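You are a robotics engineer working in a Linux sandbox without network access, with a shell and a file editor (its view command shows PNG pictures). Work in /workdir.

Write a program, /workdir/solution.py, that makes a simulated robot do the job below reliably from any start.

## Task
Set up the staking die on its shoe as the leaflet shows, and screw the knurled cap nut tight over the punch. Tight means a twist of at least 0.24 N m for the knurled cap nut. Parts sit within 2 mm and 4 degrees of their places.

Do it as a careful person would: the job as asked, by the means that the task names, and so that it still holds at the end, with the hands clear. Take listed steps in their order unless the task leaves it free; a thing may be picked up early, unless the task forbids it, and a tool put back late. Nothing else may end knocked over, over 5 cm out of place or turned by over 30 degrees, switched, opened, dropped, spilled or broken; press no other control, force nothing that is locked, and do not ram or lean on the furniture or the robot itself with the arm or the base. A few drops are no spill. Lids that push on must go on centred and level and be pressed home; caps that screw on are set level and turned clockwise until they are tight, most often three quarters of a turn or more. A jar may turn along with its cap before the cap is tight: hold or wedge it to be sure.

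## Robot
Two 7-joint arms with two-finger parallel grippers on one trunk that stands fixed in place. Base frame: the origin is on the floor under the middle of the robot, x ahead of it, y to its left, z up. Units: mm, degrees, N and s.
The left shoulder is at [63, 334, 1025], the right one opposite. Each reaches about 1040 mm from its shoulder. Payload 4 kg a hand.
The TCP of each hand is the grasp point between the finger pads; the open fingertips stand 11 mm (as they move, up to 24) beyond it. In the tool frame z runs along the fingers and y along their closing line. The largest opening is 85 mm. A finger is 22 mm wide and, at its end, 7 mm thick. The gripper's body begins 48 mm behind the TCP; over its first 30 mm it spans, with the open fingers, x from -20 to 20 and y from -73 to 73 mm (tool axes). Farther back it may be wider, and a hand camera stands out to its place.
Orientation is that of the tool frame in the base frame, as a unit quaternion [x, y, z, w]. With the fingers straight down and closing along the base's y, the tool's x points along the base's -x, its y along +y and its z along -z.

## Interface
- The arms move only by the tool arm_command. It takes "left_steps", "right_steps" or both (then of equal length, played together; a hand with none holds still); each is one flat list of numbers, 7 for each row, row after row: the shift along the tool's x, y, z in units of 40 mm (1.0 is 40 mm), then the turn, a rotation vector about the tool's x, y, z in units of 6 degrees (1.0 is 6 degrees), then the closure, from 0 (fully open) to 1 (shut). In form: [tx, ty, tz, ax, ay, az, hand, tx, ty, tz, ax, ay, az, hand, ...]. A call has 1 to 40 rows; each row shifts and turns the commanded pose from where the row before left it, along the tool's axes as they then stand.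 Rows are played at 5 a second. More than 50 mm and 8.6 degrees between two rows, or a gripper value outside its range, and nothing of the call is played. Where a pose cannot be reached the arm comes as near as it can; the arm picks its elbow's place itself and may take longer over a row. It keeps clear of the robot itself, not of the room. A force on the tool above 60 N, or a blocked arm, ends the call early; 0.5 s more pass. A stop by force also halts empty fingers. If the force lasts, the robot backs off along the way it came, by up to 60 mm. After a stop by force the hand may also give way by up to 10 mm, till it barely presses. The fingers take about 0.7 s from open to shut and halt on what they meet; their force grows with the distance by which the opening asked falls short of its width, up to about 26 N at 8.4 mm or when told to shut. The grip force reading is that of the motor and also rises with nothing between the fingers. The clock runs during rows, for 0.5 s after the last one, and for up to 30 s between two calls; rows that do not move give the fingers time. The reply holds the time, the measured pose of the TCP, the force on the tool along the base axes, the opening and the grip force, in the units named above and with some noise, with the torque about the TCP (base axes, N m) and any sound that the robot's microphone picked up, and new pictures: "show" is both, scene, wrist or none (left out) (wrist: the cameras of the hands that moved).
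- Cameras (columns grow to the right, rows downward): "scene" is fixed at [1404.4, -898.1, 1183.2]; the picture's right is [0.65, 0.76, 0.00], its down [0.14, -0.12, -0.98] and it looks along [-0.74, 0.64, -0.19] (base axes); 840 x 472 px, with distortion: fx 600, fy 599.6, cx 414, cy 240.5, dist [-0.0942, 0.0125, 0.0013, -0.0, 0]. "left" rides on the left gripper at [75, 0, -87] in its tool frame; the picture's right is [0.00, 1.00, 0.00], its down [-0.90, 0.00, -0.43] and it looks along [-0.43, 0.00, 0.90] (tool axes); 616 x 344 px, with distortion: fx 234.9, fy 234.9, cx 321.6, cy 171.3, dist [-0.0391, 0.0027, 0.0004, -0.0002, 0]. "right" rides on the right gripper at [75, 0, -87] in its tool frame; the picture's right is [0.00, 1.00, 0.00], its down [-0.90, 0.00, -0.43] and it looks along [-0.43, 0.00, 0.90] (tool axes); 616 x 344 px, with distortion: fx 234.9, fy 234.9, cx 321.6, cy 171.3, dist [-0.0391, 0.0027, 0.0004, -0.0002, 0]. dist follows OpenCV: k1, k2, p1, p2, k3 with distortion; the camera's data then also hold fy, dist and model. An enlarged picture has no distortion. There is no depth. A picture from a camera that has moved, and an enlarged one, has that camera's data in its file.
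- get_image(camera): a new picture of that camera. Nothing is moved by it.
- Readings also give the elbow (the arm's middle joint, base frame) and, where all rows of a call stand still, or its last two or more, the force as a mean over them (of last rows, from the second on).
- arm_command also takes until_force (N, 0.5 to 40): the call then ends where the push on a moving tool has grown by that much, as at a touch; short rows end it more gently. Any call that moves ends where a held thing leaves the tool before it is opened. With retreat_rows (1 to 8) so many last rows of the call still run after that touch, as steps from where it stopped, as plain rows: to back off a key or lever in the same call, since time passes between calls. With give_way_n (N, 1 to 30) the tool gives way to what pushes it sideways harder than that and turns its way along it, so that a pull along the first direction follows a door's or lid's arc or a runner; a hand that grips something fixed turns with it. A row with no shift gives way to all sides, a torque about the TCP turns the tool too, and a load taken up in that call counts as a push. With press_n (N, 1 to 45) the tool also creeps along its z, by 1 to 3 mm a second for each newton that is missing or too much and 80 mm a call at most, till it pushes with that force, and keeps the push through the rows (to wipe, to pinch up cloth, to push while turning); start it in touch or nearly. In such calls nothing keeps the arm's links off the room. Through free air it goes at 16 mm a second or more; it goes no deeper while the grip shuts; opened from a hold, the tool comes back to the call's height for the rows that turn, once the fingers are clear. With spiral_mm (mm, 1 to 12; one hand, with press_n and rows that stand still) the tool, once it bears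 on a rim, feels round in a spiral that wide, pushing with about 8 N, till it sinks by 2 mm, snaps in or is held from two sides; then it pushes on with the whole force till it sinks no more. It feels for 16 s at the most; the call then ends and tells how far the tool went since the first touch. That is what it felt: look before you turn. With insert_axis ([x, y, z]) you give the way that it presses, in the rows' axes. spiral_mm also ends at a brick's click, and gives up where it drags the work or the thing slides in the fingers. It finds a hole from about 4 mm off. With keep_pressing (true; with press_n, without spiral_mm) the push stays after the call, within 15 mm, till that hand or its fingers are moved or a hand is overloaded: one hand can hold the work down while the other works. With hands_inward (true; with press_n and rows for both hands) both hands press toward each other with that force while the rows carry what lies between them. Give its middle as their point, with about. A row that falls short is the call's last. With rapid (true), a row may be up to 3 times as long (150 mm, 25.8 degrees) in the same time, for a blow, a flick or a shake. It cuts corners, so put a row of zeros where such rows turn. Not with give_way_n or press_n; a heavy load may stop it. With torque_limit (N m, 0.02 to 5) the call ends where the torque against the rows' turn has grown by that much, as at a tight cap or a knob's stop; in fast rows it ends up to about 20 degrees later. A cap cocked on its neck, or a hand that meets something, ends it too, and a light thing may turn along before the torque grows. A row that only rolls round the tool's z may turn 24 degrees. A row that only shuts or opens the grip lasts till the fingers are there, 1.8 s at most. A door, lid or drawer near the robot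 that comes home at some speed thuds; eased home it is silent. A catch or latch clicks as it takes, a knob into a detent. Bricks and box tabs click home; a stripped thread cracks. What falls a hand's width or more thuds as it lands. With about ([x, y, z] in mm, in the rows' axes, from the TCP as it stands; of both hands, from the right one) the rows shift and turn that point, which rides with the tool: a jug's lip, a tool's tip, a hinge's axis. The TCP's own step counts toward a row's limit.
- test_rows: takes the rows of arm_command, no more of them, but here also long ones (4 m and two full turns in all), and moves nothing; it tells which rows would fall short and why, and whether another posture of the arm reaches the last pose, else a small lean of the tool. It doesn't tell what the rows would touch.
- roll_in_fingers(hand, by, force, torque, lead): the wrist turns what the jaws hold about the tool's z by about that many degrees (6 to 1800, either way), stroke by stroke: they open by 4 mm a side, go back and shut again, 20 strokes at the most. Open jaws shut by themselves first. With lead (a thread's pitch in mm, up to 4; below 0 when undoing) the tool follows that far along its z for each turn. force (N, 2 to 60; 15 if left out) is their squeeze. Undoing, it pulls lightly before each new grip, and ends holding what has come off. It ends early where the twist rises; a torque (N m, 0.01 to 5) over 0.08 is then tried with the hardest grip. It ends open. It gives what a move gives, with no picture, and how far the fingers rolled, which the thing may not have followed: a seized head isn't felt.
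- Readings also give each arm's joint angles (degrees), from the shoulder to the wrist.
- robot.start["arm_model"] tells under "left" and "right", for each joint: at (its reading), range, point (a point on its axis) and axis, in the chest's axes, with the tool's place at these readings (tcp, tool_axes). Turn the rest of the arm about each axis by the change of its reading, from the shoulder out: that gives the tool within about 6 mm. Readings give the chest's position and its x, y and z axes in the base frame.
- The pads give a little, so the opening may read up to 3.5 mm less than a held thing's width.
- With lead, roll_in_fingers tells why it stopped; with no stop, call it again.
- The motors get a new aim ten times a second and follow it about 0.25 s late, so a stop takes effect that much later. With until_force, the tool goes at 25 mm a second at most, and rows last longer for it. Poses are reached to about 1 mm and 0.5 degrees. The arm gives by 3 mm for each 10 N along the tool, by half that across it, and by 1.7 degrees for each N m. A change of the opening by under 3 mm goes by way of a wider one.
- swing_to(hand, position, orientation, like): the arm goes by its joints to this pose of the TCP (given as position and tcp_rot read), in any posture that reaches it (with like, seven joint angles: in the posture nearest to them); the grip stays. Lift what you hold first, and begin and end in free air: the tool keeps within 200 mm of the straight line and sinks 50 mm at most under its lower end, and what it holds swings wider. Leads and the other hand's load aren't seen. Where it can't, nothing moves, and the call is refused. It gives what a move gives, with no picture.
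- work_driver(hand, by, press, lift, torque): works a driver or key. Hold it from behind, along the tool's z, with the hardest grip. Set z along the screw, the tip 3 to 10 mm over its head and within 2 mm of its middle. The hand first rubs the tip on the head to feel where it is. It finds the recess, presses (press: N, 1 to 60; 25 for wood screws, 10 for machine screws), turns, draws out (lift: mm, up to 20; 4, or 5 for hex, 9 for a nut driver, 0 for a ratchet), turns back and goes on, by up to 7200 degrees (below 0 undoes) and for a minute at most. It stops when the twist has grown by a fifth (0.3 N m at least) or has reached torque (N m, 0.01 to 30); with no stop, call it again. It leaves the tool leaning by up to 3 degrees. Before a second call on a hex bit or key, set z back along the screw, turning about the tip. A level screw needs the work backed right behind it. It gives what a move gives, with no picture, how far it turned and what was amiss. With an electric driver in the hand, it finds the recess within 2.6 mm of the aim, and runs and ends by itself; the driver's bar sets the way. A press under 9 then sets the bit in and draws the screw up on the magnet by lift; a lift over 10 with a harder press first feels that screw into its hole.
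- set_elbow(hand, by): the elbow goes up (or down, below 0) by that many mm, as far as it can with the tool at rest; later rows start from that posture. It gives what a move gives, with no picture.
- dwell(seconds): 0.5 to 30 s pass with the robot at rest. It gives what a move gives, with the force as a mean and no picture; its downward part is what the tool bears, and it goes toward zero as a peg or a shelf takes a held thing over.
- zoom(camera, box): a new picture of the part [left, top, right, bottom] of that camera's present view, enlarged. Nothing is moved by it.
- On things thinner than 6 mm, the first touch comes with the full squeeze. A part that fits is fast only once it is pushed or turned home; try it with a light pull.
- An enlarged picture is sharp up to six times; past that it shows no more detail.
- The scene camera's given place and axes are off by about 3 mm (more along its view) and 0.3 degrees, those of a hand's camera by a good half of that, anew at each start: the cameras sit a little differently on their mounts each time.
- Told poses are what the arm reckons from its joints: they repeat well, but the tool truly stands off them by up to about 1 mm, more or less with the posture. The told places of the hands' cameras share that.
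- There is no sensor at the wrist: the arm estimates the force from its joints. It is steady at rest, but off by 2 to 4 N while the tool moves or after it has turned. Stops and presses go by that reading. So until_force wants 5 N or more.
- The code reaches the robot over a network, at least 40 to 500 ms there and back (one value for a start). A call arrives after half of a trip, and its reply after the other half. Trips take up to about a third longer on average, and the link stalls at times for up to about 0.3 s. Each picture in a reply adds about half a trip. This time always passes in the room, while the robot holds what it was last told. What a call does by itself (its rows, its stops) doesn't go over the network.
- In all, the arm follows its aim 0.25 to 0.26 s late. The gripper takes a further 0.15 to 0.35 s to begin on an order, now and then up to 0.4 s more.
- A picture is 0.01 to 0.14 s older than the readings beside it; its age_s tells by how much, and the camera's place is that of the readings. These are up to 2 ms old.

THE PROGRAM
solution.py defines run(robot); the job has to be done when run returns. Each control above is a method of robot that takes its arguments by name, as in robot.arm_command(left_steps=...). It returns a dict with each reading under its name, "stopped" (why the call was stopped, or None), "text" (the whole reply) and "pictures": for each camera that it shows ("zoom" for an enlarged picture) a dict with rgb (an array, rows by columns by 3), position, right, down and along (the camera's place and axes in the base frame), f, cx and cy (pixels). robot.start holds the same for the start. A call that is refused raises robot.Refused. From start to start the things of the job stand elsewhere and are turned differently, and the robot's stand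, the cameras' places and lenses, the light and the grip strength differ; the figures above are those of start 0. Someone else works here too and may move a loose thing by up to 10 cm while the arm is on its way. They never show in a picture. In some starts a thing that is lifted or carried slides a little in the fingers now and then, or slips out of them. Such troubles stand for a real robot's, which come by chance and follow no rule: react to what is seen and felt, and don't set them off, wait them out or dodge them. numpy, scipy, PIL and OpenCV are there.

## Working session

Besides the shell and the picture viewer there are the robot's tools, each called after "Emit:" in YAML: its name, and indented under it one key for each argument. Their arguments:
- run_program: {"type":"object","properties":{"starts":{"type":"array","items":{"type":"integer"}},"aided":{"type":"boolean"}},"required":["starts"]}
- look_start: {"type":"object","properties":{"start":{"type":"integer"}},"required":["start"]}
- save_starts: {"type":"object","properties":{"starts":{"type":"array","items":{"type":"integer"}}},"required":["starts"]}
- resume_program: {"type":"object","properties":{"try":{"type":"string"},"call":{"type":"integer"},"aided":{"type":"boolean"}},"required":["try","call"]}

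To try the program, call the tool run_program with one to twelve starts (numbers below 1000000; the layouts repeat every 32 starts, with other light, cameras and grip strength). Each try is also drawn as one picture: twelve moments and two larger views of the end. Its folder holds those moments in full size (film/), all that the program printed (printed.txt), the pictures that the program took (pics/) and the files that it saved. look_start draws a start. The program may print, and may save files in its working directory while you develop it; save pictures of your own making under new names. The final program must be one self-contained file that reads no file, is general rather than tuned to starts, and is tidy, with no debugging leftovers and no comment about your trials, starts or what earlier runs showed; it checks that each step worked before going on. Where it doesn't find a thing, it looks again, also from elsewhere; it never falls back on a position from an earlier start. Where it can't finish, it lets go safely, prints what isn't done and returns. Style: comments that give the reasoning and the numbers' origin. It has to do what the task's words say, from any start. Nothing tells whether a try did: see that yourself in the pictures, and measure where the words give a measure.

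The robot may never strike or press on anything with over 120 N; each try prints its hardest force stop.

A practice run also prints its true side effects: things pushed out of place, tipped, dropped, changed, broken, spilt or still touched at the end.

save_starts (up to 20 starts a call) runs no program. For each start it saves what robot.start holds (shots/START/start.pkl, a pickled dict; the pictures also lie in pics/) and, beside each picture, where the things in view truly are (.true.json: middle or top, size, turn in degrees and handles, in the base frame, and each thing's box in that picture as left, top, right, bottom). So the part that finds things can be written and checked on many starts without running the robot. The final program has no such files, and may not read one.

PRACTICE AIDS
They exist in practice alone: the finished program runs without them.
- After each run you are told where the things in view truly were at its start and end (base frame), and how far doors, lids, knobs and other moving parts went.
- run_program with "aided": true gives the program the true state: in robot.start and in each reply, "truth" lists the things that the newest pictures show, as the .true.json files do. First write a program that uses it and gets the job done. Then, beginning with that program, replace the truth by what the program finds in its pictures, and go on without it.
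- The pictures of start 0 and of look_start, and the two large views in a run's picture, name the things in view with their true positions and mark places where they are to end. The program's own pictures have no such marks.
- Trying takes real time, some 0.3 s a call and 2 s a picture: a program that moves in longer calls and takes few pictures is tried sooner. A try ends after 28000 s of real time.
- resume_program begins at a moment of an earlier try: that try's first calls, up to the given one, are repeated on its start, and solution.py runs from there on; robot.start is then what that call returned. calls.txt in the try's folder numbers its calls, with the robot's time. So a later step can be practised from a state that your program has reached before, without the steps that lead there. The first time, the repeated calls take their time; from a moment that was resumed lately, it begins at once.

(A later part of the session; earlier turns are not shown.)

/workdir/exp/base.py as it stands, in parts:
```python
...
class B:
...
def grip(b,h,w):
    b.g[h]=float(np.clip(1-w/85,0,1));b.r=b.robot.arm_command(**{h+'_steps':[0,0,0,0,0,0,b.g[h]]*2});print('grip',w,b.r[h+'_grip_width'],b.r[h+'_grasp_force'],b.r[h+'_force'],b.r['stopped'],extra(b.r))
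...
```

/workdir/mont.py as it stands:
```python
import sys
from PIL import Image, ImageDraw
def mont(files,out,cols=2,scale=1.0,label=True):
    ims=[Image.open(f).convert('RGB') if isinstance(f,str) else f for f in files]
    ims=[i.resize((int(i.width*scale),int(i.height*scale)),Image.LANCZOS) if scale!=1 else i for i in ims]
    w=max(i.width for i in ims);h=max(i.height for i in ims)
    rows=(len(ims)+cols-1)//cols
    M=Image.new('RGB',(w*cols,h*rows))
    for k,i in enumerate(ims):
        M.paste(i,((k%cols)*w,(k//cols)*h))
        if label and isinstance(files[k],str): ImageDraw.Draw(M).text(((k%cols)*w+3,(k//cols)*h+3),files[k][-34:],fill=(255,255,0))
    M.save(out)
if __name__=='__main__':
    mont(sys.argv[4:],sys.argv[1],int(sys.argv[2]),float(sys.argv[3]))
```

```bash
cd /workdir; cat src/10_geometry.py src/50_kinematics.py exp/base.py - > solution.py <<'E'
def extra(r): return [l for l in r["text"].split("\n") if not any(k in l for k in ["time_s","_position","tcp_rot","force:","_moment","grip_width","joint","_elbow","chest"])]
def run(robot):
    np.set_printoptions(precision=2,suppress=True,linewidth=200)
    b=B(robot);h='left';b.g[h]=1;t0=time.time()
    yaw=lambda:90-[t for t in b.r['truth'] if 'knurled' in t['name']][0]['yaw']
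    def st(tag=''): print(tag,b.r['left_force'],b.r['left_moment'][2],'past',yaw(),b.r['left_grip_width'],b.r['left_grasp_force'],extra(b.r))
    def go(x=0,y=0,z=0,a=0,n=1,rx=0,**k): b.r=robot.arm_command(left_steps=[x/40/n,y/40/n,z/40/n,rx/6/n,0,a/6/n,b.g[h]]*n,**k)
    b.r=robot.roll_in_fingers(hand=h,by=780,force=15,torque=0.3,lead=1.5)
    b.r=robot.roll_in_fingers(hand=h,by=370,force=15,torque=0.3,lead=1.5);st()
    b.g[h]=.35;go(a=-120,n=6);grip(b,h,0)
    D=[]
    for rep in range(7):
        go(a=-9-yaw(),n=6)
        for i in range(9):
            go(a=3.2,n=2);D.append((yaw(),b.r['left_moment'][2]))
    D=np.array(D)
    for lo in range(-8,22,3):
        m=D[(D[:,0]>=lo)&(D[:,0]<lo+3),1]
        if len(m):print('past',lo+1,'torque %.3f +- %.3f'%(m.mean(),m.std()/len(m)**.5),len(m))
    go(a=20,n=8);st('plain')
    go(y=5,n=4);st('side push');go(a=20,n=8,about=[0,-5,0]);st('side turn');go(y=-5,n=2)
    go(a=-yaw()-3,n=6);st('undone')
    grip(b,h,50);go(z=-30,n=2);grip(b,h,17);go(z=25,n=10,until_force=6);st('touch')
    for f in [15,25,35,45]:
        go(n=6,press_n=f);go(a=30,n=10,press_n=f);st('top %d'%f)
    go(z=-30,n=3);st()
E
```

```text
(no output)
```

Emit:
resume_program:
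  try: "runs/009_start129"
  call: 152
  aided: true

```text
start 129: the program ran to its end; ended at 446 s after 92 calls; force stops 0; side effects: staking die leaflet is still touched; picture: runs/014_start129/film.png
truly, at the start (base frame, mm): brass anvil bush middle [511.0, -72.0, 752.0], turned 142.0 degrees; orange nest plate middle [342.0, -50.0, 762.0], turned 103.0 degrees; punch plate middle [399.0, 138.0, 764.0], turned 15.0 degrees; black staking punch middle [578.0, -36.0, 747.0], turned -57.0 degrees; red stop collar middle [576.0, 158.0, 760.0], turned 49.0 degrees; red stop collar middle [604.0, -102.0, 760.0], turned -126.0 degrees; knurled cap nut middle [460.0, -129.0, 752.0], turned -11.0 degrees; leaflet middle [549.0, 330.0, 873.0], turned 6.0 degrees
truly, at the end (base frame, mm): brass anvil bush middle [515.0, 55.0, 760.0], turned 142.0 degrees; orange nest plate middle [515.0, 55.0, 768.0], turned 180.0 degrees; punch plate middle [515.0, 56.0, 814.0], turned 0.0 degrees; red stop collar middle [577.0, 55.0, 780.0], turned 139.0 degrees; red stop collar middle [453.0, 55.0, 780.0], turned -126.0 degrees; knurled cap nut middle [515.0, 56.0, 830.0], turned 79.0 degrees; leaflet middle [548.0, 332.0, 874.0], turned 6.0 degrees; scorched impeller middle [878.0, -15.0, 756.0], turned 0.0 degrees
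 [-4.1, 0.1, -3.3] 0.1 past -22.0 54.0 0.0 ['fingers rolled: 370.0', 'strokes: 3']
grip 0 35.9 31.1 [0.7, -0.7, -0.2] None []
past -7 torque 0.085 +- 0.081 2
past -4 torque 0.130 +- 0.014 2
past -1 torque 0.033 +- 0.028 3
past 2 torque 0.093 +- 0.041 3
past 5 torque 0.127 +- 0.031 6
past 8 torque 0.170 +- 0.027 7
past 11 torque 0.219 +- 0.028 9
past 14 torque 0.260 +- 0.025 11
past 17 torque 0.406 +- 0.019 19
past 20 torque 0.310 +- 0.000 1
plain [-0.8, -4.9, -1.9] 0.41 past 19.0 35.6 31.5 []
side push [0.8, -10.0, -2.2] 0.47 past 19.0 35.6 31.5 []
side turn [-3.6, -6.8, -0.7] 0.55 past 20.0 35.9 30.5 []
undone [-4.1, -1.9, -0.6] 0.02 past 3.0 35.6 30.7 []
grip 50 50.0 0.0 [-4.0, 1.0, -1.7] None []
grip 17 17.3 0.1 [-2.4, 0.7, -0.4] None []
touch [-0.1, -0.4, 0.7] -0.04 past 3.0 17.3 0.0 ["stopped in row 8 (left hand): the force on the tool changed by as much as was asked; the commanded pose now lies on the row's line, as far along as the tool got"]
top 15 [-2.3, -1.9, 15.3] 0.05 past 7.0 17.6 0.7 []
top 25 [-0.7, -4.9, 21.9] 0.03 past 10.0 17.6 1.2 []
top 35 [-5.1, -5.4, 30.7] -0.01 past 11.0 19.7 6.0 ['the left upper arm leant on something, up to 21 N']
top 45 [-4.2, 1.2, 2.1] -0.09 past 11.0 14.9 0.0 ['the left upper arm leant on something, up to 51 N', 'hardest press of base, trunk or arm so far: 47 N', 'stops so far: 1', 'stopped in row 1 (left hand): the arm was blocked (upper arm on something outside); the commanded pose is now the measured one']
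 [-3.4, -0.4, -2.3] -0.06 past 11.0 16.7 0.0 ['the left upper arm leant on something, up to 32 N', 'hardest press of base, trunk or arm so far: 47 N', 'stops so far: 1']
```

```bash
cd /workdir && ls -la . src exp runs && cat src/10_geometry.py src/20_shapes.py src/21_dims.py
```

```text
.:
total 56
drwxr-xr-x  9 agent agent  4096 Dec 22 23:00 .
drwxr-xr-x 22 root  root   4096 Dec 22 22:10 ..
drwxr-xr-x  2 agent agent  4096 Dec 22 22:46 exp
-rw-r--r--  1 agent agent   734 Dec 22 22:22 mont.py
drwxr-xr-x  2 agent agent  4096 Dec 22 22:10 pics
drwxr-xr-x 18 agent agent  4096 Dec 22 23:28 runs
drwxr-xr-x 34 agent agent  4096 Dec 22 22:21 shots
-rw-r--r--  1 agent agent 11789 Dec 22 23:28 solution.py
drwxr-xr-x  2 agent agent  4096 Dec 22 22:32 src
drwxr-xr-x  3 agent agent  4096 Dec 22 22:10 start0
-rw-r--r--  1 agent agent   893 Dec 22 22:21 tab.py
drwxr-xr-x  2 agent agent  4096 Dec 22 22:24 v

exp:
total 72
drwxr-xr-x 2 agent agent  4096 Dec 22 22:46 .
drwxr-xr-x 9 agent agent  4096 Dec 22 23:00 ..
-rw-r--r-- 1 agent agent  1728 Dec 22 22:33 b1.pkl
-rw-r--r-- 1 agent agent  4534 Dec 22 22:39 base.py
-rw-r--r-- 1 agent agent  5569 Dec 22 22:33 bundle.py
-rw-r--r-- 1 agent agent  1368 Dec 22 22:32 lib.py
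-rw-r--r-- 1 agent agent  1026 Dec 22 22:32 m1.py
-rw-r--r-- 1 agent agent   950 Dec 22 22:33 m2.py
-rw-r--r-- 1 agent agent 13386 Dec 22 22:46 manual.py
-rw-r--r-- 1 agent agent  1415 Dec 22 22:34 p1.py
-rw-r--r-- 1 agent agent  1694 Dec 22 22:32 poses1.pkl
-rw-r--r-- 1 agent agent  1052 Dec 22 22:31 rect.py
-rw-r--r-- 1 agent agent   648 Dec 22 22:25 tk.py

runs:
total 72
drwxr-xr-x 18 agent agent 4096 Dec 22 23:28 .
drwxr-xr-x  9 agent agent 4096 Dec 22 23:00 ..
drwxr-xr-x  3 agent agent 4096 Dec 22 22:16 002_start1
drwxr-xr-x  4 agent agent 4096 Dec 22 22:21 004_start1
drwxr-xr-x  4 agent agent 4096 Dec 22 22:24 005_start1
drwxr-xr-x  4 agent agent 4096 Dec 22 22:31 006_start1
drwxr-xr-x  4 agent agent 4096 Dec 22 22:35 007_start1
drwxr-xr-x  4 agent agent 4096 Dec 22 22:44 008_start33
drwxr-xr-x  4 agent agent 4096 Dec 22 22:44 008_start65
drwxr-xr-x  4 agent agent 4096 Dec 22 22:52 009_start129
drwxr-xr-x  4 agent agent 4096 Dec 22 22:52 009_start161
drwxr-xr-x  4 agent agent 4096 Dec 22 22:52 009_start193
drwxr-xr-x  4 agent agent 4096 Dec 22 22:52 009_start97
drwxr-xr-x  4 agent agent 4096 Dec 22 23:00 010_start97
drwxr-xr-x  4 agent agent 4096 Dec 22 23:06 011_start97
drwxr-xr-x  4 agent agent 4096 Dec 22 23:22 012_start129
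drwxr-xr-x  4 agent agent 4096 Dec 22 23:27 013_start129
drwxr-xr-x  4 agent agent 4096 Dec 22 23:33 014_start129

src:
total 36
drwxr-xr-x 2 agent agent 4096 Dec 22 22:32 .
drwxr-xr-x 9 agent agent 4096 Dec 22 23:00 ..
-rw-r--r-- 1 agent agent 1721 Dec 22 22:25 10_geometry.py
-rw-r--r-- 1 agent agent 4657 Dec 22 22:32 20_shapes.py
-rw-r--r-- 1 agent agent 2308 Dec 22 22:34 21_dims.py
-rw-r--r-- 1 agent agent 6133 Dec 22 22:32 30_pictures.py
-rw-r--r-- 1 agent agent 3993 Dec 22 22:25 50_kinematics.py
import cv2
import numpy as np
from scipy import ndimage
from scipy.spatial import cKDTree
from scipy.spatial.transform import Rotation

# ---------------------------------------------------------------------------
# Geometry. Poses are 4x4 matrices (or stacks of them); mm and degrees.
# ---------------------------------------------------------------------------

X, Y, Z = np.eye(3)


def unit(v):
    return v / np.maximum(np.linalg.norm(v, axis=-1, keepdims=True), 1e-12)


def pose(rot=np.eye(3), at=(0, 0, 0)):
    rot, at = np.asarray(rot, float), np.asarray(at, float)
    T = np.zeros(np.broadcast_shapes(rot.shape[:-2], at.shape[:-1]) + (4, 4))
    T[..., :3, :3], T[..., :3, 3], T[..., 3, 3] = rot, at, 1
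    return T


def shift(by):
    return pose(at=by)


def turn(axis, degrees):
    vec = np.radians(np.asarray(degrees, float))[..., None] * axis
    rot = Rotation.from_rotvec(vec.reshape(-1, 3)).as_matrix()
    return pose(rot.reshape(vec.shape[:-1] + (3, 3)))


def inverse(T):
    rot = np.swapaxes(T[..., :3, :3], -1, -2)
    return pose(rot, -(rot @ T[..., :3, 3:])[..., 0])


def carry(T, points):
    """Points (n, 3) through one pose, or through each of a stack."""
    return points @ np.swapaxes(T[..., :3, :3], -1, -2) + T[..., None, :3, 3]


def turn_vector(A, B):
    """The turn from pose A to pose B, in A's axes."""
    return Rotation.from_matrix(A[:3, :3].T @ B[:3, :3]).as_rotvec(degrees=True)


def angle(a, b):
    return np.degrees(np.arccos(np.clip(np.sum(unit(a) * unit(b), -1), -1, 1)))


def heading(v):
    return np.degrees(np.arctan2(v[..., 1], v[..., 0]))


def grid(*axes):
    return np.stack(np.meshgrid(*axes, indexing="ij"), -1).reshape(-1, len(axes)).astype(float)


# ---------------------------------------------------------------------------
# Shapes. One model of each thing serves to find it in pictures and to keep
# the hand clear of it.
# ---------------------------------------------------------------------------

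class Sweep:
    """A profile of (radius, z) pairs, z rising, swept round a vertical axis or round a core rectangle."""

    def __init__(self, *profile, at=(0, 0), core=(0, 0), hole=False):
        self.r, self.z = np.array(profile, float).T
        self.at, self.core, self.hole = np.array(at, float), np.array(core, float), hole

    def distance(self, p):
        """Distance from the surface, below zero inside."""
        out = np.abs(p[..., :2] - self.at) - self.core
        aside = np.hypot(np.maximum(out[..., 0], 0), np.maximum(out[..., 1], 0))
        aside += np.minimum(np.maximum(out[..., 0], out[..., 1]), 0) - np.interp(p[..., 2], self.z, self.r)
        beyond = np.maximum(self.z[0] - p[..., 2], p[..., 2] - self.z[-1]) - 0.5 * self.hole  # holes cut through
        return np.hypot(np.maximum(aside, 0), np.maximum(beyond, 0)) + np.minimum(np.maximum(aside, beyond), 0)

    def rim(self, r, z, step):
        """Points and tangents of the loop at (r, z): four arcs and four straight sides."""
        a, b = self.core
        ends = np.cumsum([0] + [np.pi * r / 2, 2 * a, np.pi * r / 2, 2 * b] * 2)
        count = max(12, int(ends[-1] / step))
        run = (np.arange(count) + 0.5) * ends[-1] / count
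        way = np.interp(run, ends, np.pi / 2 * np.array([0, 1, 1, 2, 2, 3, 3, 4, 4]))
        x = np.interp(run, ends, [a, a, -a, -a, -a, -a, a, a, a]) + r * np.cos(way) + self.at[0]
        y = np.interp(run, ends, [b, b, b, b, -b, -b, -b, -b, b]) + r * np.sin(way) + self.at[1]
        return np.column_stack([x, y, 0 * x + z, -np.sin(way), np.cos(way), 0 * x])

    def outline(self, eye, step):
        """Points and tangents where the line of sight grazes the round walls."""
        lines = [np.zeros((0, 6))]
        to = eye[:2] - self.at
        for r0, r1, z0, z1 in zip(self.r, self.r[1:], self.z, self.z[1:]):
            if self.hole or self.core.any() or z1 - z0 < 2:
                continue
            graze = (r0 + (r1 - r0) * (eye[2] - z0) / (z1 - z0)) / (np.hypot(*to) + 1e-9)
            for side in (-1, 1) if abs(graze) < 1 else ():
                way = np.arctan2(to[1], to[0]) + side * np.arccos(graze)
                out = np.array([np.cos(way), np.sin(way), 0])
                count = max(1, round((z1 - z0) / step))
                along = out * (r1 - r0) + Z * (z1 - z0)
                points = [*self.at, z0] + out * r0 + np.outer((np.arange(count) + 0.5) / count, along)
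                lines.append(np.hstack([points, np.tile(unit(along), (count, 1))]))
        return np.vstack(lines)


class Shape:
    """A rigid thing made of sweeps; its z axis is up when it sits in the die."""

    def __init__(self, name, *sweeps):
        self.name, self.sweeps = name, sweeps
        self.low = np.min([[*(s.at - s.core - s.r.max()), s.z[0]] for s in sweeps], 0)
        self.high = np.max([[*(s.at + s.core + s.r.max()), s.z[-1]] for s in sweeps], 0)
        self.size, self.middle = self.high - self.low, (self.low + self.high) / 2
        self.corners = grid(*zip(self.low, self.high))
        self.round = not sweeps[0].core.any()
        self.step = np.clip(self.size.max() / 80, 0.8, 4)
        self.rims = np.vstack([s.rim(r, z, self.step) for s in sweeps for r, z in zip(s.r, s.z)])

    def distance(self, p, holes=True):
        d = np.min([s.distance(p) for s in self.sweeps if not s.hole], 0)
        return np.max([d] + [-s.distance(p) for s in self.sweeps if s.hole and holes], 0)

    def hides(self, points, eye):
        """Which points this shape covers from the eye (all in its own frame)."""
        way = unit(eye - points) + 1e-9
        a, b = (self.low - points) / way, (self.high - points) / way
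        run, leave = np.maximum(np.minimum(a, b).max(1), 0) + 0.4, np.maximum(a, b).min(1)
        hidden = np.zeros(len(points), bool)
        for stride in np.geomspace(0.4, 12, 24):
            going = np.flatnonzero(~hidden & (run < leave))
            if not len(going):
                break
            d = self.distance(points[going] + run[going, None] * way[going])
            hidden[going] = d < -0.05
            run[going] += np.maximum(d, stride)
        return hidden

    def edges(self, eye):
        """Points and tangents of the edges that show from the eye."""
        edges = np.vstack([self.rims] + [s.outline(eye, self.step) for s in self.sweeps])
        return edges[~self.hides(edges[:, :3], eye)]


def rod(r, z0, z1, **where):
    return Sweep((r, z0), (r, z1), **where)


def slab(length, width, z0, z1, corner=0.5, **where):
    return rod(corner, z0, z1, core=(length / 2 - corner, width / 2 - corner), **where)


def screws(x, y, z):
    return [rod(3.3, z, z + 0.8, at=at) for at in grid([-x, x], [-y, y])]


# Sizes as measured in enlarged pictures from several sides, good to about 0.1 mm.
SHOE = Shape("shoe", Sweep((1.5, 0.8), (1.5, 19), (0.5, 20), core=(83.5, 48.5)), *screws(76, 41, 20),
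             Sweep((10, 8.2), (10, 18.5), (11.5, 20), hole=True),
             *[Sweep((8, 20), (8, 89), (6, 92), at=(62 * s, 0)) for s in (-1, 1)],
             *[Sweep((3, 20), (3, 28), (2, 29), at=(31 * s, 15 * s)) for s in (-1, 1)])
BUSH = Shape("brass anvil bush", Sweep((8.7, 0), (9.7, 1), (9.7, 11.5), (14, 11.5), (14, 22.5), (13, 23.5)),
             rod(2, 21.5, 23.5, hole=True))
NEST = Shape("orange nest plate", slab(86, 56, 0.4, 9.7, 5.3), rod(14.4, 0.4, 9.7, hole=True),
             *[rod(3.2, 0.4, 9.7, at=(31 * s, 15 * s), hole=True) for s in (-1, 1)],
             *[slab(15.5, 11.5, 9.7, 15.6, at=(32 * s, -18 * s)) for s in (-1, 1)])
COLLAR = Shape("red stop collar", Sweep((13.2, 0), (14, 0.8), (14, 39.2), (13.2, 40)),
               Sweep((9.45, 0), (8.25, 1.2), (8.25, 38.8), (9.45, 40), hole=True))
PLATE = Shape("punch plate", slab(159.4, 51.5, 0.6, 13.7, 8), rod(11.8, 13.7, 28),
              Sweep((5.1, 0.6), (5.1, 26.5), (6.5, 28), hole=True),
              *[rod(8.3, 0.6, 13.7, at=(62 * s, 0), hole=True) for s in (-1, 1)])
PUNCH = Shape("black staking punch",
              Sweep((1.5, 0), (2.5, 2), (2.5, 8), (5, 13), (5, 52), (9, 52), (9, 62), (8, 63)))
NUT = Shape("knurled cap nut", Sweep((17.5, 0), (17.5, 23.5), (16, 25)), rod(12, 0, 21, hole=True))
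PEG_RACK = Shape("rack with pegs", slab(76, 310, 0.6, 13.6, 6), *screws(30.5, 147.5, 13.6),
                 rod(10, 0.6, 13.6, at=(0, -120), hole=True), rod(7, 13.6, 24, at=(0, -60)), rod(7, 13.6, 24),
                 rod(11, 13.6, 22, at=(0, 60)), rod(11, 13.6, 55.6, at=(0, 120)),
                 rod(5.2, 13.6, 55.6, at=(0, 120), hole=True))
RIB_RACK = Shape("rack with ribs", slab(90, 310, 0, 6, 6), *screws(37.5, 147.5, 6),
                 *[slab(49.5, 8, 6, 14, at=(0, y)) for y in (-128, -72, 15, 115)])
```

```bash
cd /workdir && cat src/30_pictures.py src/50_kinematics.py exp/lib.py exp/base.py
```

```text
# ---------------------------------------------------------------------------
# Pictures, and fitting a shape's edges to theirs
# ---------------------------------------------------------------------------

class View:
    """An enlarged (so undistorted) picture, its camera's pose, and its edges to a fraction of a pixel."""

    def __init__(self, picture, camera, covers=()):
        self.rgb, self.f = picture["rgb"], picture["f"]
        self.centre = np.array([picture["cx"], picture["cy"]])
        self.size = np.array(self.rgb.shape[1::-1])
        self.camera = camera
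        self.covers = list(covers)  # (shape, pose) of what the hand itself puts in the way
        smooth = cv2.GaussianBlur(self.rgb.astype(np.float32), (0, 0), 0.9)
        gy, gx = np.gradient(smooth, axis=(0, 1))
        xx, xy, yy = (gx * gx).sum(2), (gx * gy).sum(2), (gy * gy).sum(2)
        slope = np.sqrt((xx + yy + np.hypot(xx - yy, 2 * xy)) / 2)
        grain = max(np.quantile(slope, 0.35), 0.3)  # most of any picture is flat
        v, u = np.nonzero(slope > 2.7 * grain)
        way = np.arctan2(2 * xy[v, u], xx[v, u] - yy[v, u]) / 2
        normal, here = np.column_stack([np.cos(way), np.sin(way)]), slope[v, u]
        back, on = (ndimage.map_coordinates(slope, [v + s * normal[:, 1], u + s * normal[:, 0]], order=1, cval=1e9)
                    for s in (-1, 1))
        crest = (here > back) & (here >= on)
        offset = (on - back)[crest] / (4 * here - 2 * back - 2 * on)[crest]
        self.normals = normal[crest]
        self.edgels = np.column_stack([u, v])[crest] + offset[:, None] * self.normals
        self.strengths = 1 - 2.2 * grain / here[crest]

    @property
    def eye(self):
        return self.camera[:3, 3]

    def project(self, points):
        local = (points - self.eye) @ self.camera[:3, :3]
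        return self.centre + self.f * local[..., :2] / np.maximum(local[..., 2:], 1)

    def rays(self, pixels):
        flat = (pixels - self.centre) / self.f
        return np.concatenate([flat, np.ones_like(flat[..., :1])], -1) @ self.camera[:3, :3].T

    def inside(self, pixels):
        return np.all((pixels > 2) & (pixels < self.size - 3), -1)

    def sees(self, points, others=()):
        seen = self.inside(self.project(points))
        for shape, T in [*self.covers, *others]:
            local = carry(inverse(T), np.vstack([points, self.eye]))
            seen &= ~shape.hides(local[:-1], local[-1])
        return seen

    def edges_of(self, shape, T, others=()):
        edges = shape.edges(carry(inverse(T), self.eye[None])[0])
        return edges[self.sees(carry(T, edges[:, :3]), others)]

    def match(self, edges, T, step, reach):
        """Pair each edgel within reach (mm) with the nearest model edge that runs its way.

        Metal shows only some of its edges at a time. Going from the picture to
        the model, the missing ones pull at nothing. Gives, for each pair, the
        model point, the gap in mm, the direction in space that closes it, and
        the mm of edge that the pair stands for.
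        """
        points = carry(T, edges[:, :3])
        pixels = self.project(points)
        along = unit(self.project(points + 0.1 * edges[:, 3:6] @ T[:3, :3].T) - pixels)
        across = along[:, ::-1] * [-1, 1]
        scale = self.f / np.maximum((points - self.eye) @ self.camera[:3, 2], 1)
        far = np.median(scale) * (reach + step)
        near = np.flatnonzero(np.all((self.edgels > pixels.min(0) - far) & (self.edgels < pixels.max(0) + far), 1))
        _, index = cKDTree(pixels).query(self.edgels[near], 6)
        gap = (self.edgels[near, None] - pixels[index]) / scale[index, None]
        off, slid = (gap * across[index]).sum(2), np.abs((gap * along[index]).sum(2))
        askew = np.abs((self.normals[near, None] * along[index]).sum(2))
        cost = np.where((askew < 0.42) & (slid < 0.75 * step + 0.3 * reach), np.abs(off) + 0.2 * slid, np.inf)
        good = np.flatnonzero(cost.min(1) < reach + 0.1 * step)
        best = cost[good].argmin(1)
        index, off, askew = index[good, best], off[good, best], askew[good, best]
        n = across[index]
        way = np.column_stack([n, -(n * (pixels[index] - self.centre)).sum(1) / self.f]) @ self.camera[:3, :3].T
        weight = self.strengths[near[good]] * (1 - (askew / 0.45) ** 2) / scale[index]
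        return index, off, way, weight


def fit(shape, T, views, others=(), within=4.0, slack=0.5, firm=(0.002, 0.002, 0.002, 0.002, 0.002, 0.002)):
    """Refine a pose that is right to about `within` mm.

    Each camera may be off by about `slack` mm and gets a shift of its own for
    it. `firm` holds the turns about and the shifts along the base axes toward
    their first values (1 / deg^2 and 1 / mm^2).
    """
    count = 6 + 3 * len(views)
    prior = np.concatenate([firm, np.full(count - 6, slack ** -2)])
    total = np.zeros(count)
    for level, width in enumerate(np.geomspace(within, 0.12, 7)):
        if level in (0, 2, 5):
            edges = [view.edges_of(shape, T, others) for view in views]
        for _ in range(3):
            middle = carry(T, shape.middle[None])[0]
            H, g = np.diag(prior), -prior * total
            for i, (view, seen) in enumerate(zip(views, edges)):
                if len(seen) < 12:
                    continue
                own = np.r_[0:6, 6 + 3 * i:9 + 3 * i]
                blur = max(width, 0.7 * np.linalg.norm(middle - view.eye) / view.f)
                index, off, way, weight = view.match(seen, shift(total[own[6:]]) @ T, shape.step, 2.5 * blur)
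                lever = np.radians(np.cross(carry(T, seen[index, :3]) - middle, way))
                J = np.hstack([lever, way, way])
                weight = weight * np.exp(-0.5 * (off / blur) ** 2) / (0.1 + 4 * blur ** 2)
                H[np.ix_(own, own)] += J.T @ (J * weight[:, None])
                g[own] += J.T @ (weight * off)
            step = np.linalg.solve(H, g)
            total += step
            rot = Rotation.from_rotvec(step[:3], degrees=True).as_matrix()
            T = pose(rot, middle + step[3:6]) @ shift(-middle) @ T
    return T


# ---------------------------------------------------------------------------
# Arm kinematics
# ---------------------------------------------------------------------------

class Kinematics:
    """One arm, from the joint axes that robot.start tells."""

    def __init__(self, start, side):
        model = start["arm_model"][side]
        chest = pose(np.array(start["chest axes"]).T, start["chest position"])
        self.low, self.high = np.array(model["range"]).T
        self.points = carry(chest, np.array(model["point"]))
        self.axes = unit(np.array(model["axis"]) @ chest[:3, :3].T)
        self.tool = chest @ pose(Rotation.from_matrix(np.array(model["tool_axes"]).T).as_matrix(), model["tcp"])
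        # Wound back to all joints at zero the arm stands straight up, with
        # its joints about z, y, z, y, z, y, z.
        self.tool, self.points, self.axes = (a[0] for a in self.forward(-np.array([model["at"]])))
        self.sense = np.sign(self.axes.sum(1))
        self.shoulder = np.append(self.points[0, :2], self.points[1, 2])
        self.lengths = np.diff([*self.points[[1, 3, 5], 2], self.tool[2, 3]])

    def forward(self, q):
        """Tool poses, joint places and joint axes for postures q (n, 7)."""
        T = np.tile(np.eye(4), (len(q), 1, 1))
        points, axes = [], []
        for point, axis, by in zip(self.points, self.axes, q.T):
            points.append(T[:, :3, :3] @ point + T[:, :3, 3])
            axes.append(T[:, :3, :3] @ axis)
            T = T @ shift(point) @ turn(axis, by) @ shift(-point)
        return T @ self.tool, np.stack(points, 1), np.stack(axes, 1)

    def follow(self, q, goals, rounds=5):
        """The postures nearest to q that reach the goals, as rows would find them."""
        for _ in range(rounds + 1):
            T, points, axes = self.forward(q)
            twist = Rotation.from_matrix(goals[:, :3, :3] @ np.swapaxes(T[:, :3, :3], 1, 2)).as_rotvec()
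            error = np.hstack([(goals[:, :3, 3] - T[:, :3, 3]) / 300, twist])  # 300 mm count as a radian
            J = np.concatenate([np.cross(axes, T[:, None, :3, 3] - points) / 300, axes], 2)
            step = J @ np.linalg.solve(np.swapaxes(J, 1, 2) @ J + 1e-3 * np.eye(6), error[..., None])
            q = q + np.clip(np.degrees(step[..., 0]), -20, 20)
        return np.where(np.linalg.norm(error, axis=1, keepdims=True) < 0.003, q, 999.0)

    def solve(self, goals, swivel):
        """Elbow-up postures for the goals, the elbow swung aside by swivel degrees.

        The closed form for a ball shoulder and wrist gives the first guess;
        follow() then takes out the few mm by which the real joints are offset.
        """
        upper, fore, hand = self.lengths
        reach = goals[:, :3, 3] - hand * goals[:, :3, 2] - self.shoulder
        far = np.clip(np.linalg.norm(reach, axis=1), 200, upper + fore - 2)
        way = unit(reach)
        up = unit(Z - way * way[:, 2:])
        up = (turn(way, np.broadcast_to(swivel, len(way)))[:, :3, :3] @ up[..., None])[..., 0]
        lift = np.arccos((upper ** 2 + far ** 2 - fore ** 2) / (2 * upper * far))[:, None]
        bend = np.degrees(np.arccos((far ** 2 - upper ** 2 - fore ** 2) / (2 * upper * fore)))
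        along, hinge = way * np.cos(lift) + up * np.sin(lift), np.cross(up, way)
        at_elbow = np.stack([np.cross(hinge, along), hinge, along], 2)
        at_wrist = np.swapaxes(at_elbow @ turn(Y, bend)[:, :3, :3], 1, 2) @ goals[:, :3, :3] @ self.tool[:3, :3].T
        q = np.column_stack([*self.ball_joint(at_elbow), bend, *self.ball_joint(at_wrist)])
        return self.follow(q * self.sense, goals)

    @staticmethod
    def ball_joint(R):
        return heading(R[:, :, 2]), angle(R[:, :, 2], Z), heading(R[:, 2] * [-1, 1, 1])

    def room(self, q):
        """Degrees left to the nearest joint end, a stretched elbow or a straight wrist."""
        return np.minimum(np.minimum(q - self.low, self.high - q).min(-1), np.minimum(q[..., 3] - 12, q[..., 5] - 5))


import glob,pickle,sys,time,json
sys.path.insert(0,'/workdir')
for f in sorted(glob.glob('/workdir/src/*.py')): exec(compile(open(f).read(),f,'exec'))
from PIL import Image
from mont import mont
np.set_printoptions(precision=2,suppress=True,linewidth=200)
def campose(p):
    return pose(Rotation.from_matrix(np.column_stack([p['right'],p['down'],p['along']])).as_matrix(),p['position'])
def draw(view,items,k=2,edgels=False,gamma=.7,crop=False,others=()):
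    im=cv2.resize((255*(view.rgb/255.)**gamma).astype('uint8'),None,fx=k,fy=k,interpolation=cv2.INTER_CUBIC)
    if edgels:
        for e in view.edgels:
            u,v=((e+.5)*k-.5).round().astype(int);im[min(v,im.shape[0]-1),min(u,im.shape[1]-1)]=(0,255,255)
    al=[]
    for shape,T in items:
        e=view.edges_of(shape,T,others);px=(view.project(carry(T,e[:,:3]))+.5)*k-.5;al.append(px)
        for u,v in px.round().astype(int): cv2.circle(im,(u,v),0 if k<2 else 1,(255,0,255),-1)
    im=Image.fromarray(im)
    if crop and len(np.vstack(al)):
        al=np.vstack(al);im=im.crop((*np.maximum(al.min(0)-20,0),*np.minimum(al.max(0)+20,im.size)))
        s=crop/max(im.size);im=im.resize((int(im.width*s),int(im.height*s)),Image.LANCZOS)
    return im
def desc(shape,T):
    return f"{shape.name[:18]:18} {carry(T,shape.middle[None])[0].round(1)} yaw {heading(T[:3,0]):.1f} tilt {angle(T[:3,2],Z):.1f}"
import time, pickle
import numpy as np
from scipy.spatial.transform import Rotation as Rot
def pose_of(r,h):
    T=np.eye(4);T[:3,:3]=Rot.from_quat(r[h+'_tcp_rot']).as_matrix();T[:3,3]=r[h+'_position'];return T
def rows_to(A,B,g,mm=40,deg=8):
    rv=Rot.from_matrix(A[:3,:3].T@B[:3,:3]).as_rotvec();d=B[:3,3]-A[:3,3]
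    n=int(max(1,np.ceil(np.linalg.norm(d)/mm),np.ceil(np.degrees(np.linalg.norm(rv))/deg)))
    out=[];R=A[:3,:3]
    for i in range(n):
        out+=list(R.T@d/n/40)+list(np.degrees(rv)/n/6)+[g];R=R@Rot.from_rotvec(rv/n).as_matrix()
    return [float(x) for x in out]
def down(p,yaw=0,pitch=0,roll=0):
    T=np.eye(4);T[:3,:3]=Rot.from_euler('z',yaw,degrees=True).as_matrix()@np.diag([-1.,1,-1])@Rot.from_euler('yx',[pitch,roll],degrees=True).as_matrix();T[:3,3]=p;return T
class B:
    def __init__(s,robot):
        s.robot=robot;s.r=robot.start;s.g={'left':0,'right':0};s.cam=robot.start['pictures']
    def move(s,h,T,g=None,**k):
        if g is not None:s.g[h]=g
        t=time.time()
        s.r=s.robot.arm_command(**{h+'_steps':rows_to(pose_of(s.r,h),T,s.g[h],k.pop('mm',40))},**k)
        P=pose_of(s.r,h)
        print('move',h,T[:3,3].round(1),'err',(P[:3,3]-T[:3,3]).round(1),np.degrees(Rot.from_matrix(T[:3,:3].T@P[:3,:3]).as_rotvec()).round(2),s.r['stopped'],s.r[h+'_joint angles'],'F',s.r[h+'_force'],'t',s.r['time_s'],'real %.1f'%(time.time()-t))
    def zoom(s,h,p,k):
        T=pose_of(s.r,h);c=s.cam[h]
        q=T[:3,:3].T@(np.array(p)-T[:3,3])-[75,0,-87]
        q=np.array([[0,1,0],[-.902,0,-.431],[-.431,0,.902]])@q
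        x=q[:2]/q[2];r2=x@x;x=x*(1+c['dist'][0]*r2+c['dist'][1]*r2*r2)
        u=c['cx']+c['f']*x[0];v=c['cy']+c['f']*x[1];w,hh=616/k,344/k
        l=np.clip(u-w/2,0,616-w);t=np.clip(v-hh/2,0,344-hh)
        return s.box(h,[l,t,l+w,t+hh])
    def box(s,h,b):
        t=time.time()
        r=s.robot.zoom(camera=h,box=[float(x) for x in b]);p=r['pictures']['zoom']
        print('zoom',np.round(b),p['rgb'].shape,p['f'],p['cx'],p['cy'],r['text'][:30],'real %.1f'%(time.time()-t))
        return p
def look_pose(P,az,tilt,dist,ray=20):
    # camera on the tool's +x side; the target lies 'ray' degrees from tool z toward -x
    T=turn(Z,az)@turn(Y,180)@turn(Y,-(tilt-ray))
    t=np.array([75,0,-87])+dist*np.array([-np.sin(np.radians(ray)),0,np.cos(np.radians(ray))])
    return shift(np.array(P)-T[:3,:3]@t)@T
def swing(b,h,T):
    K=Kinematics(b.robot.start,h);sw=np.array([0,15,-15,30,-30,45,-45])
    q=K.solve(np.tile(T,(len(sw),1,1)),sw);ok=np.flatnonzero(K.room(q)>3)
    if not len(ok):print('no ik',T[:3,3]);return False
    q=q[ok[0]];t=time.time();q0=b.r[h+'_joint angles']
    try:
        b.r=b.robot.swing_to(hand=h,position=T[:3,3].tolist(),orientation=Rot.from_matrix(T[:3,:3]).as_quat().tolist(),like=q.tolist())
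    except b.robot.Refused as e:
        print('refused',e);return False
    P=pose_of(b.r,h)
    print('swing',h,T[:3,3].round(0),'err',(P[:3,3]-T[:3,3]).round(1),'dq',(q-q0).round(0),'qerr',(b.r[h+'_joint angles']-q).round(0),b.r['stopped'],b.r['time_s'],'real %.1f'%(time.time()-t))
    return True
def tip(w): return 11+np.sqrt(57.5**2-(w/2-5.5)**2)-44
def grip(b,h,w):
    b.g[h]=float(np.clip(1-w/85,0,1));b.r=b.robot.arm_command(**{h+'_steps':[0,0,0,0,0,0,b.g[h]]*2});print('grip',w,b.r[h+'_grip_width'],b.r[h+'_grasp_force'],b.r[h+'_force'],b.r['stopped'],extra(b.r))
def extra(r): return [l for l in r['text'].split('\n') if not any(k in l for k in ['time_s','_position','tcp_rot','_force:','_moment','grip_width','joint angles','_elbow','chest'])]
def tru(b,n):
    r=b.robot.get_image(camera='scene');print([(t['centre'],t['yaw'],t['tilt'],{k:v for k,v in t.items() if k not in('name','centre','yaw','tilt','size','box')}) for t in r['truth'] if n in t['name']])
def inhand(b,h,k):
    b.out.append((b.tag,h,{k:v for k,v in b.r.items() if k!='pictures'},b.zoom(h,carry(pose_of(b.r,h),np.array([[0,0,25]]))[0],k)))
def pickplace(b,h,name,Tp,G,w,Tg,up,k=3):
    b.tag=name
    swing(b,h,shift([0,0,130])@Tp@G);grip(b,h,w+16)
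    b.move(h,shift([0,0,30])@Tp@G);b.move(h,Tp@G,until_force=8);grip(b,h,0)
    b.move(h,shift([0,0,140])@Tp@G,mm=20);inhand(b,h,k)
    swing(b,h,shift([0,0,140])@Tg@G)
    b.move(h,shift([0,0,up])@Tg@G,mm=20);b.r=b.robot.dwell(seconds=.5);b.move(h,shift([0,0,up])@Tg@G,mm=20);inhand(b,h,k);inhand(b,h,1.2);tru(b,name)
    b.move(h,shift([0,0,-3])@Tg@G,until_force=10,mm=max(2,(up+8)/38));print(b.r['text']);tru(b,name)
def let(b,h,w,name):
    grip(b,h,w+12);b.move(h,shift([0,0,120])@pose_of(b.r,h));tru(b,name)
```

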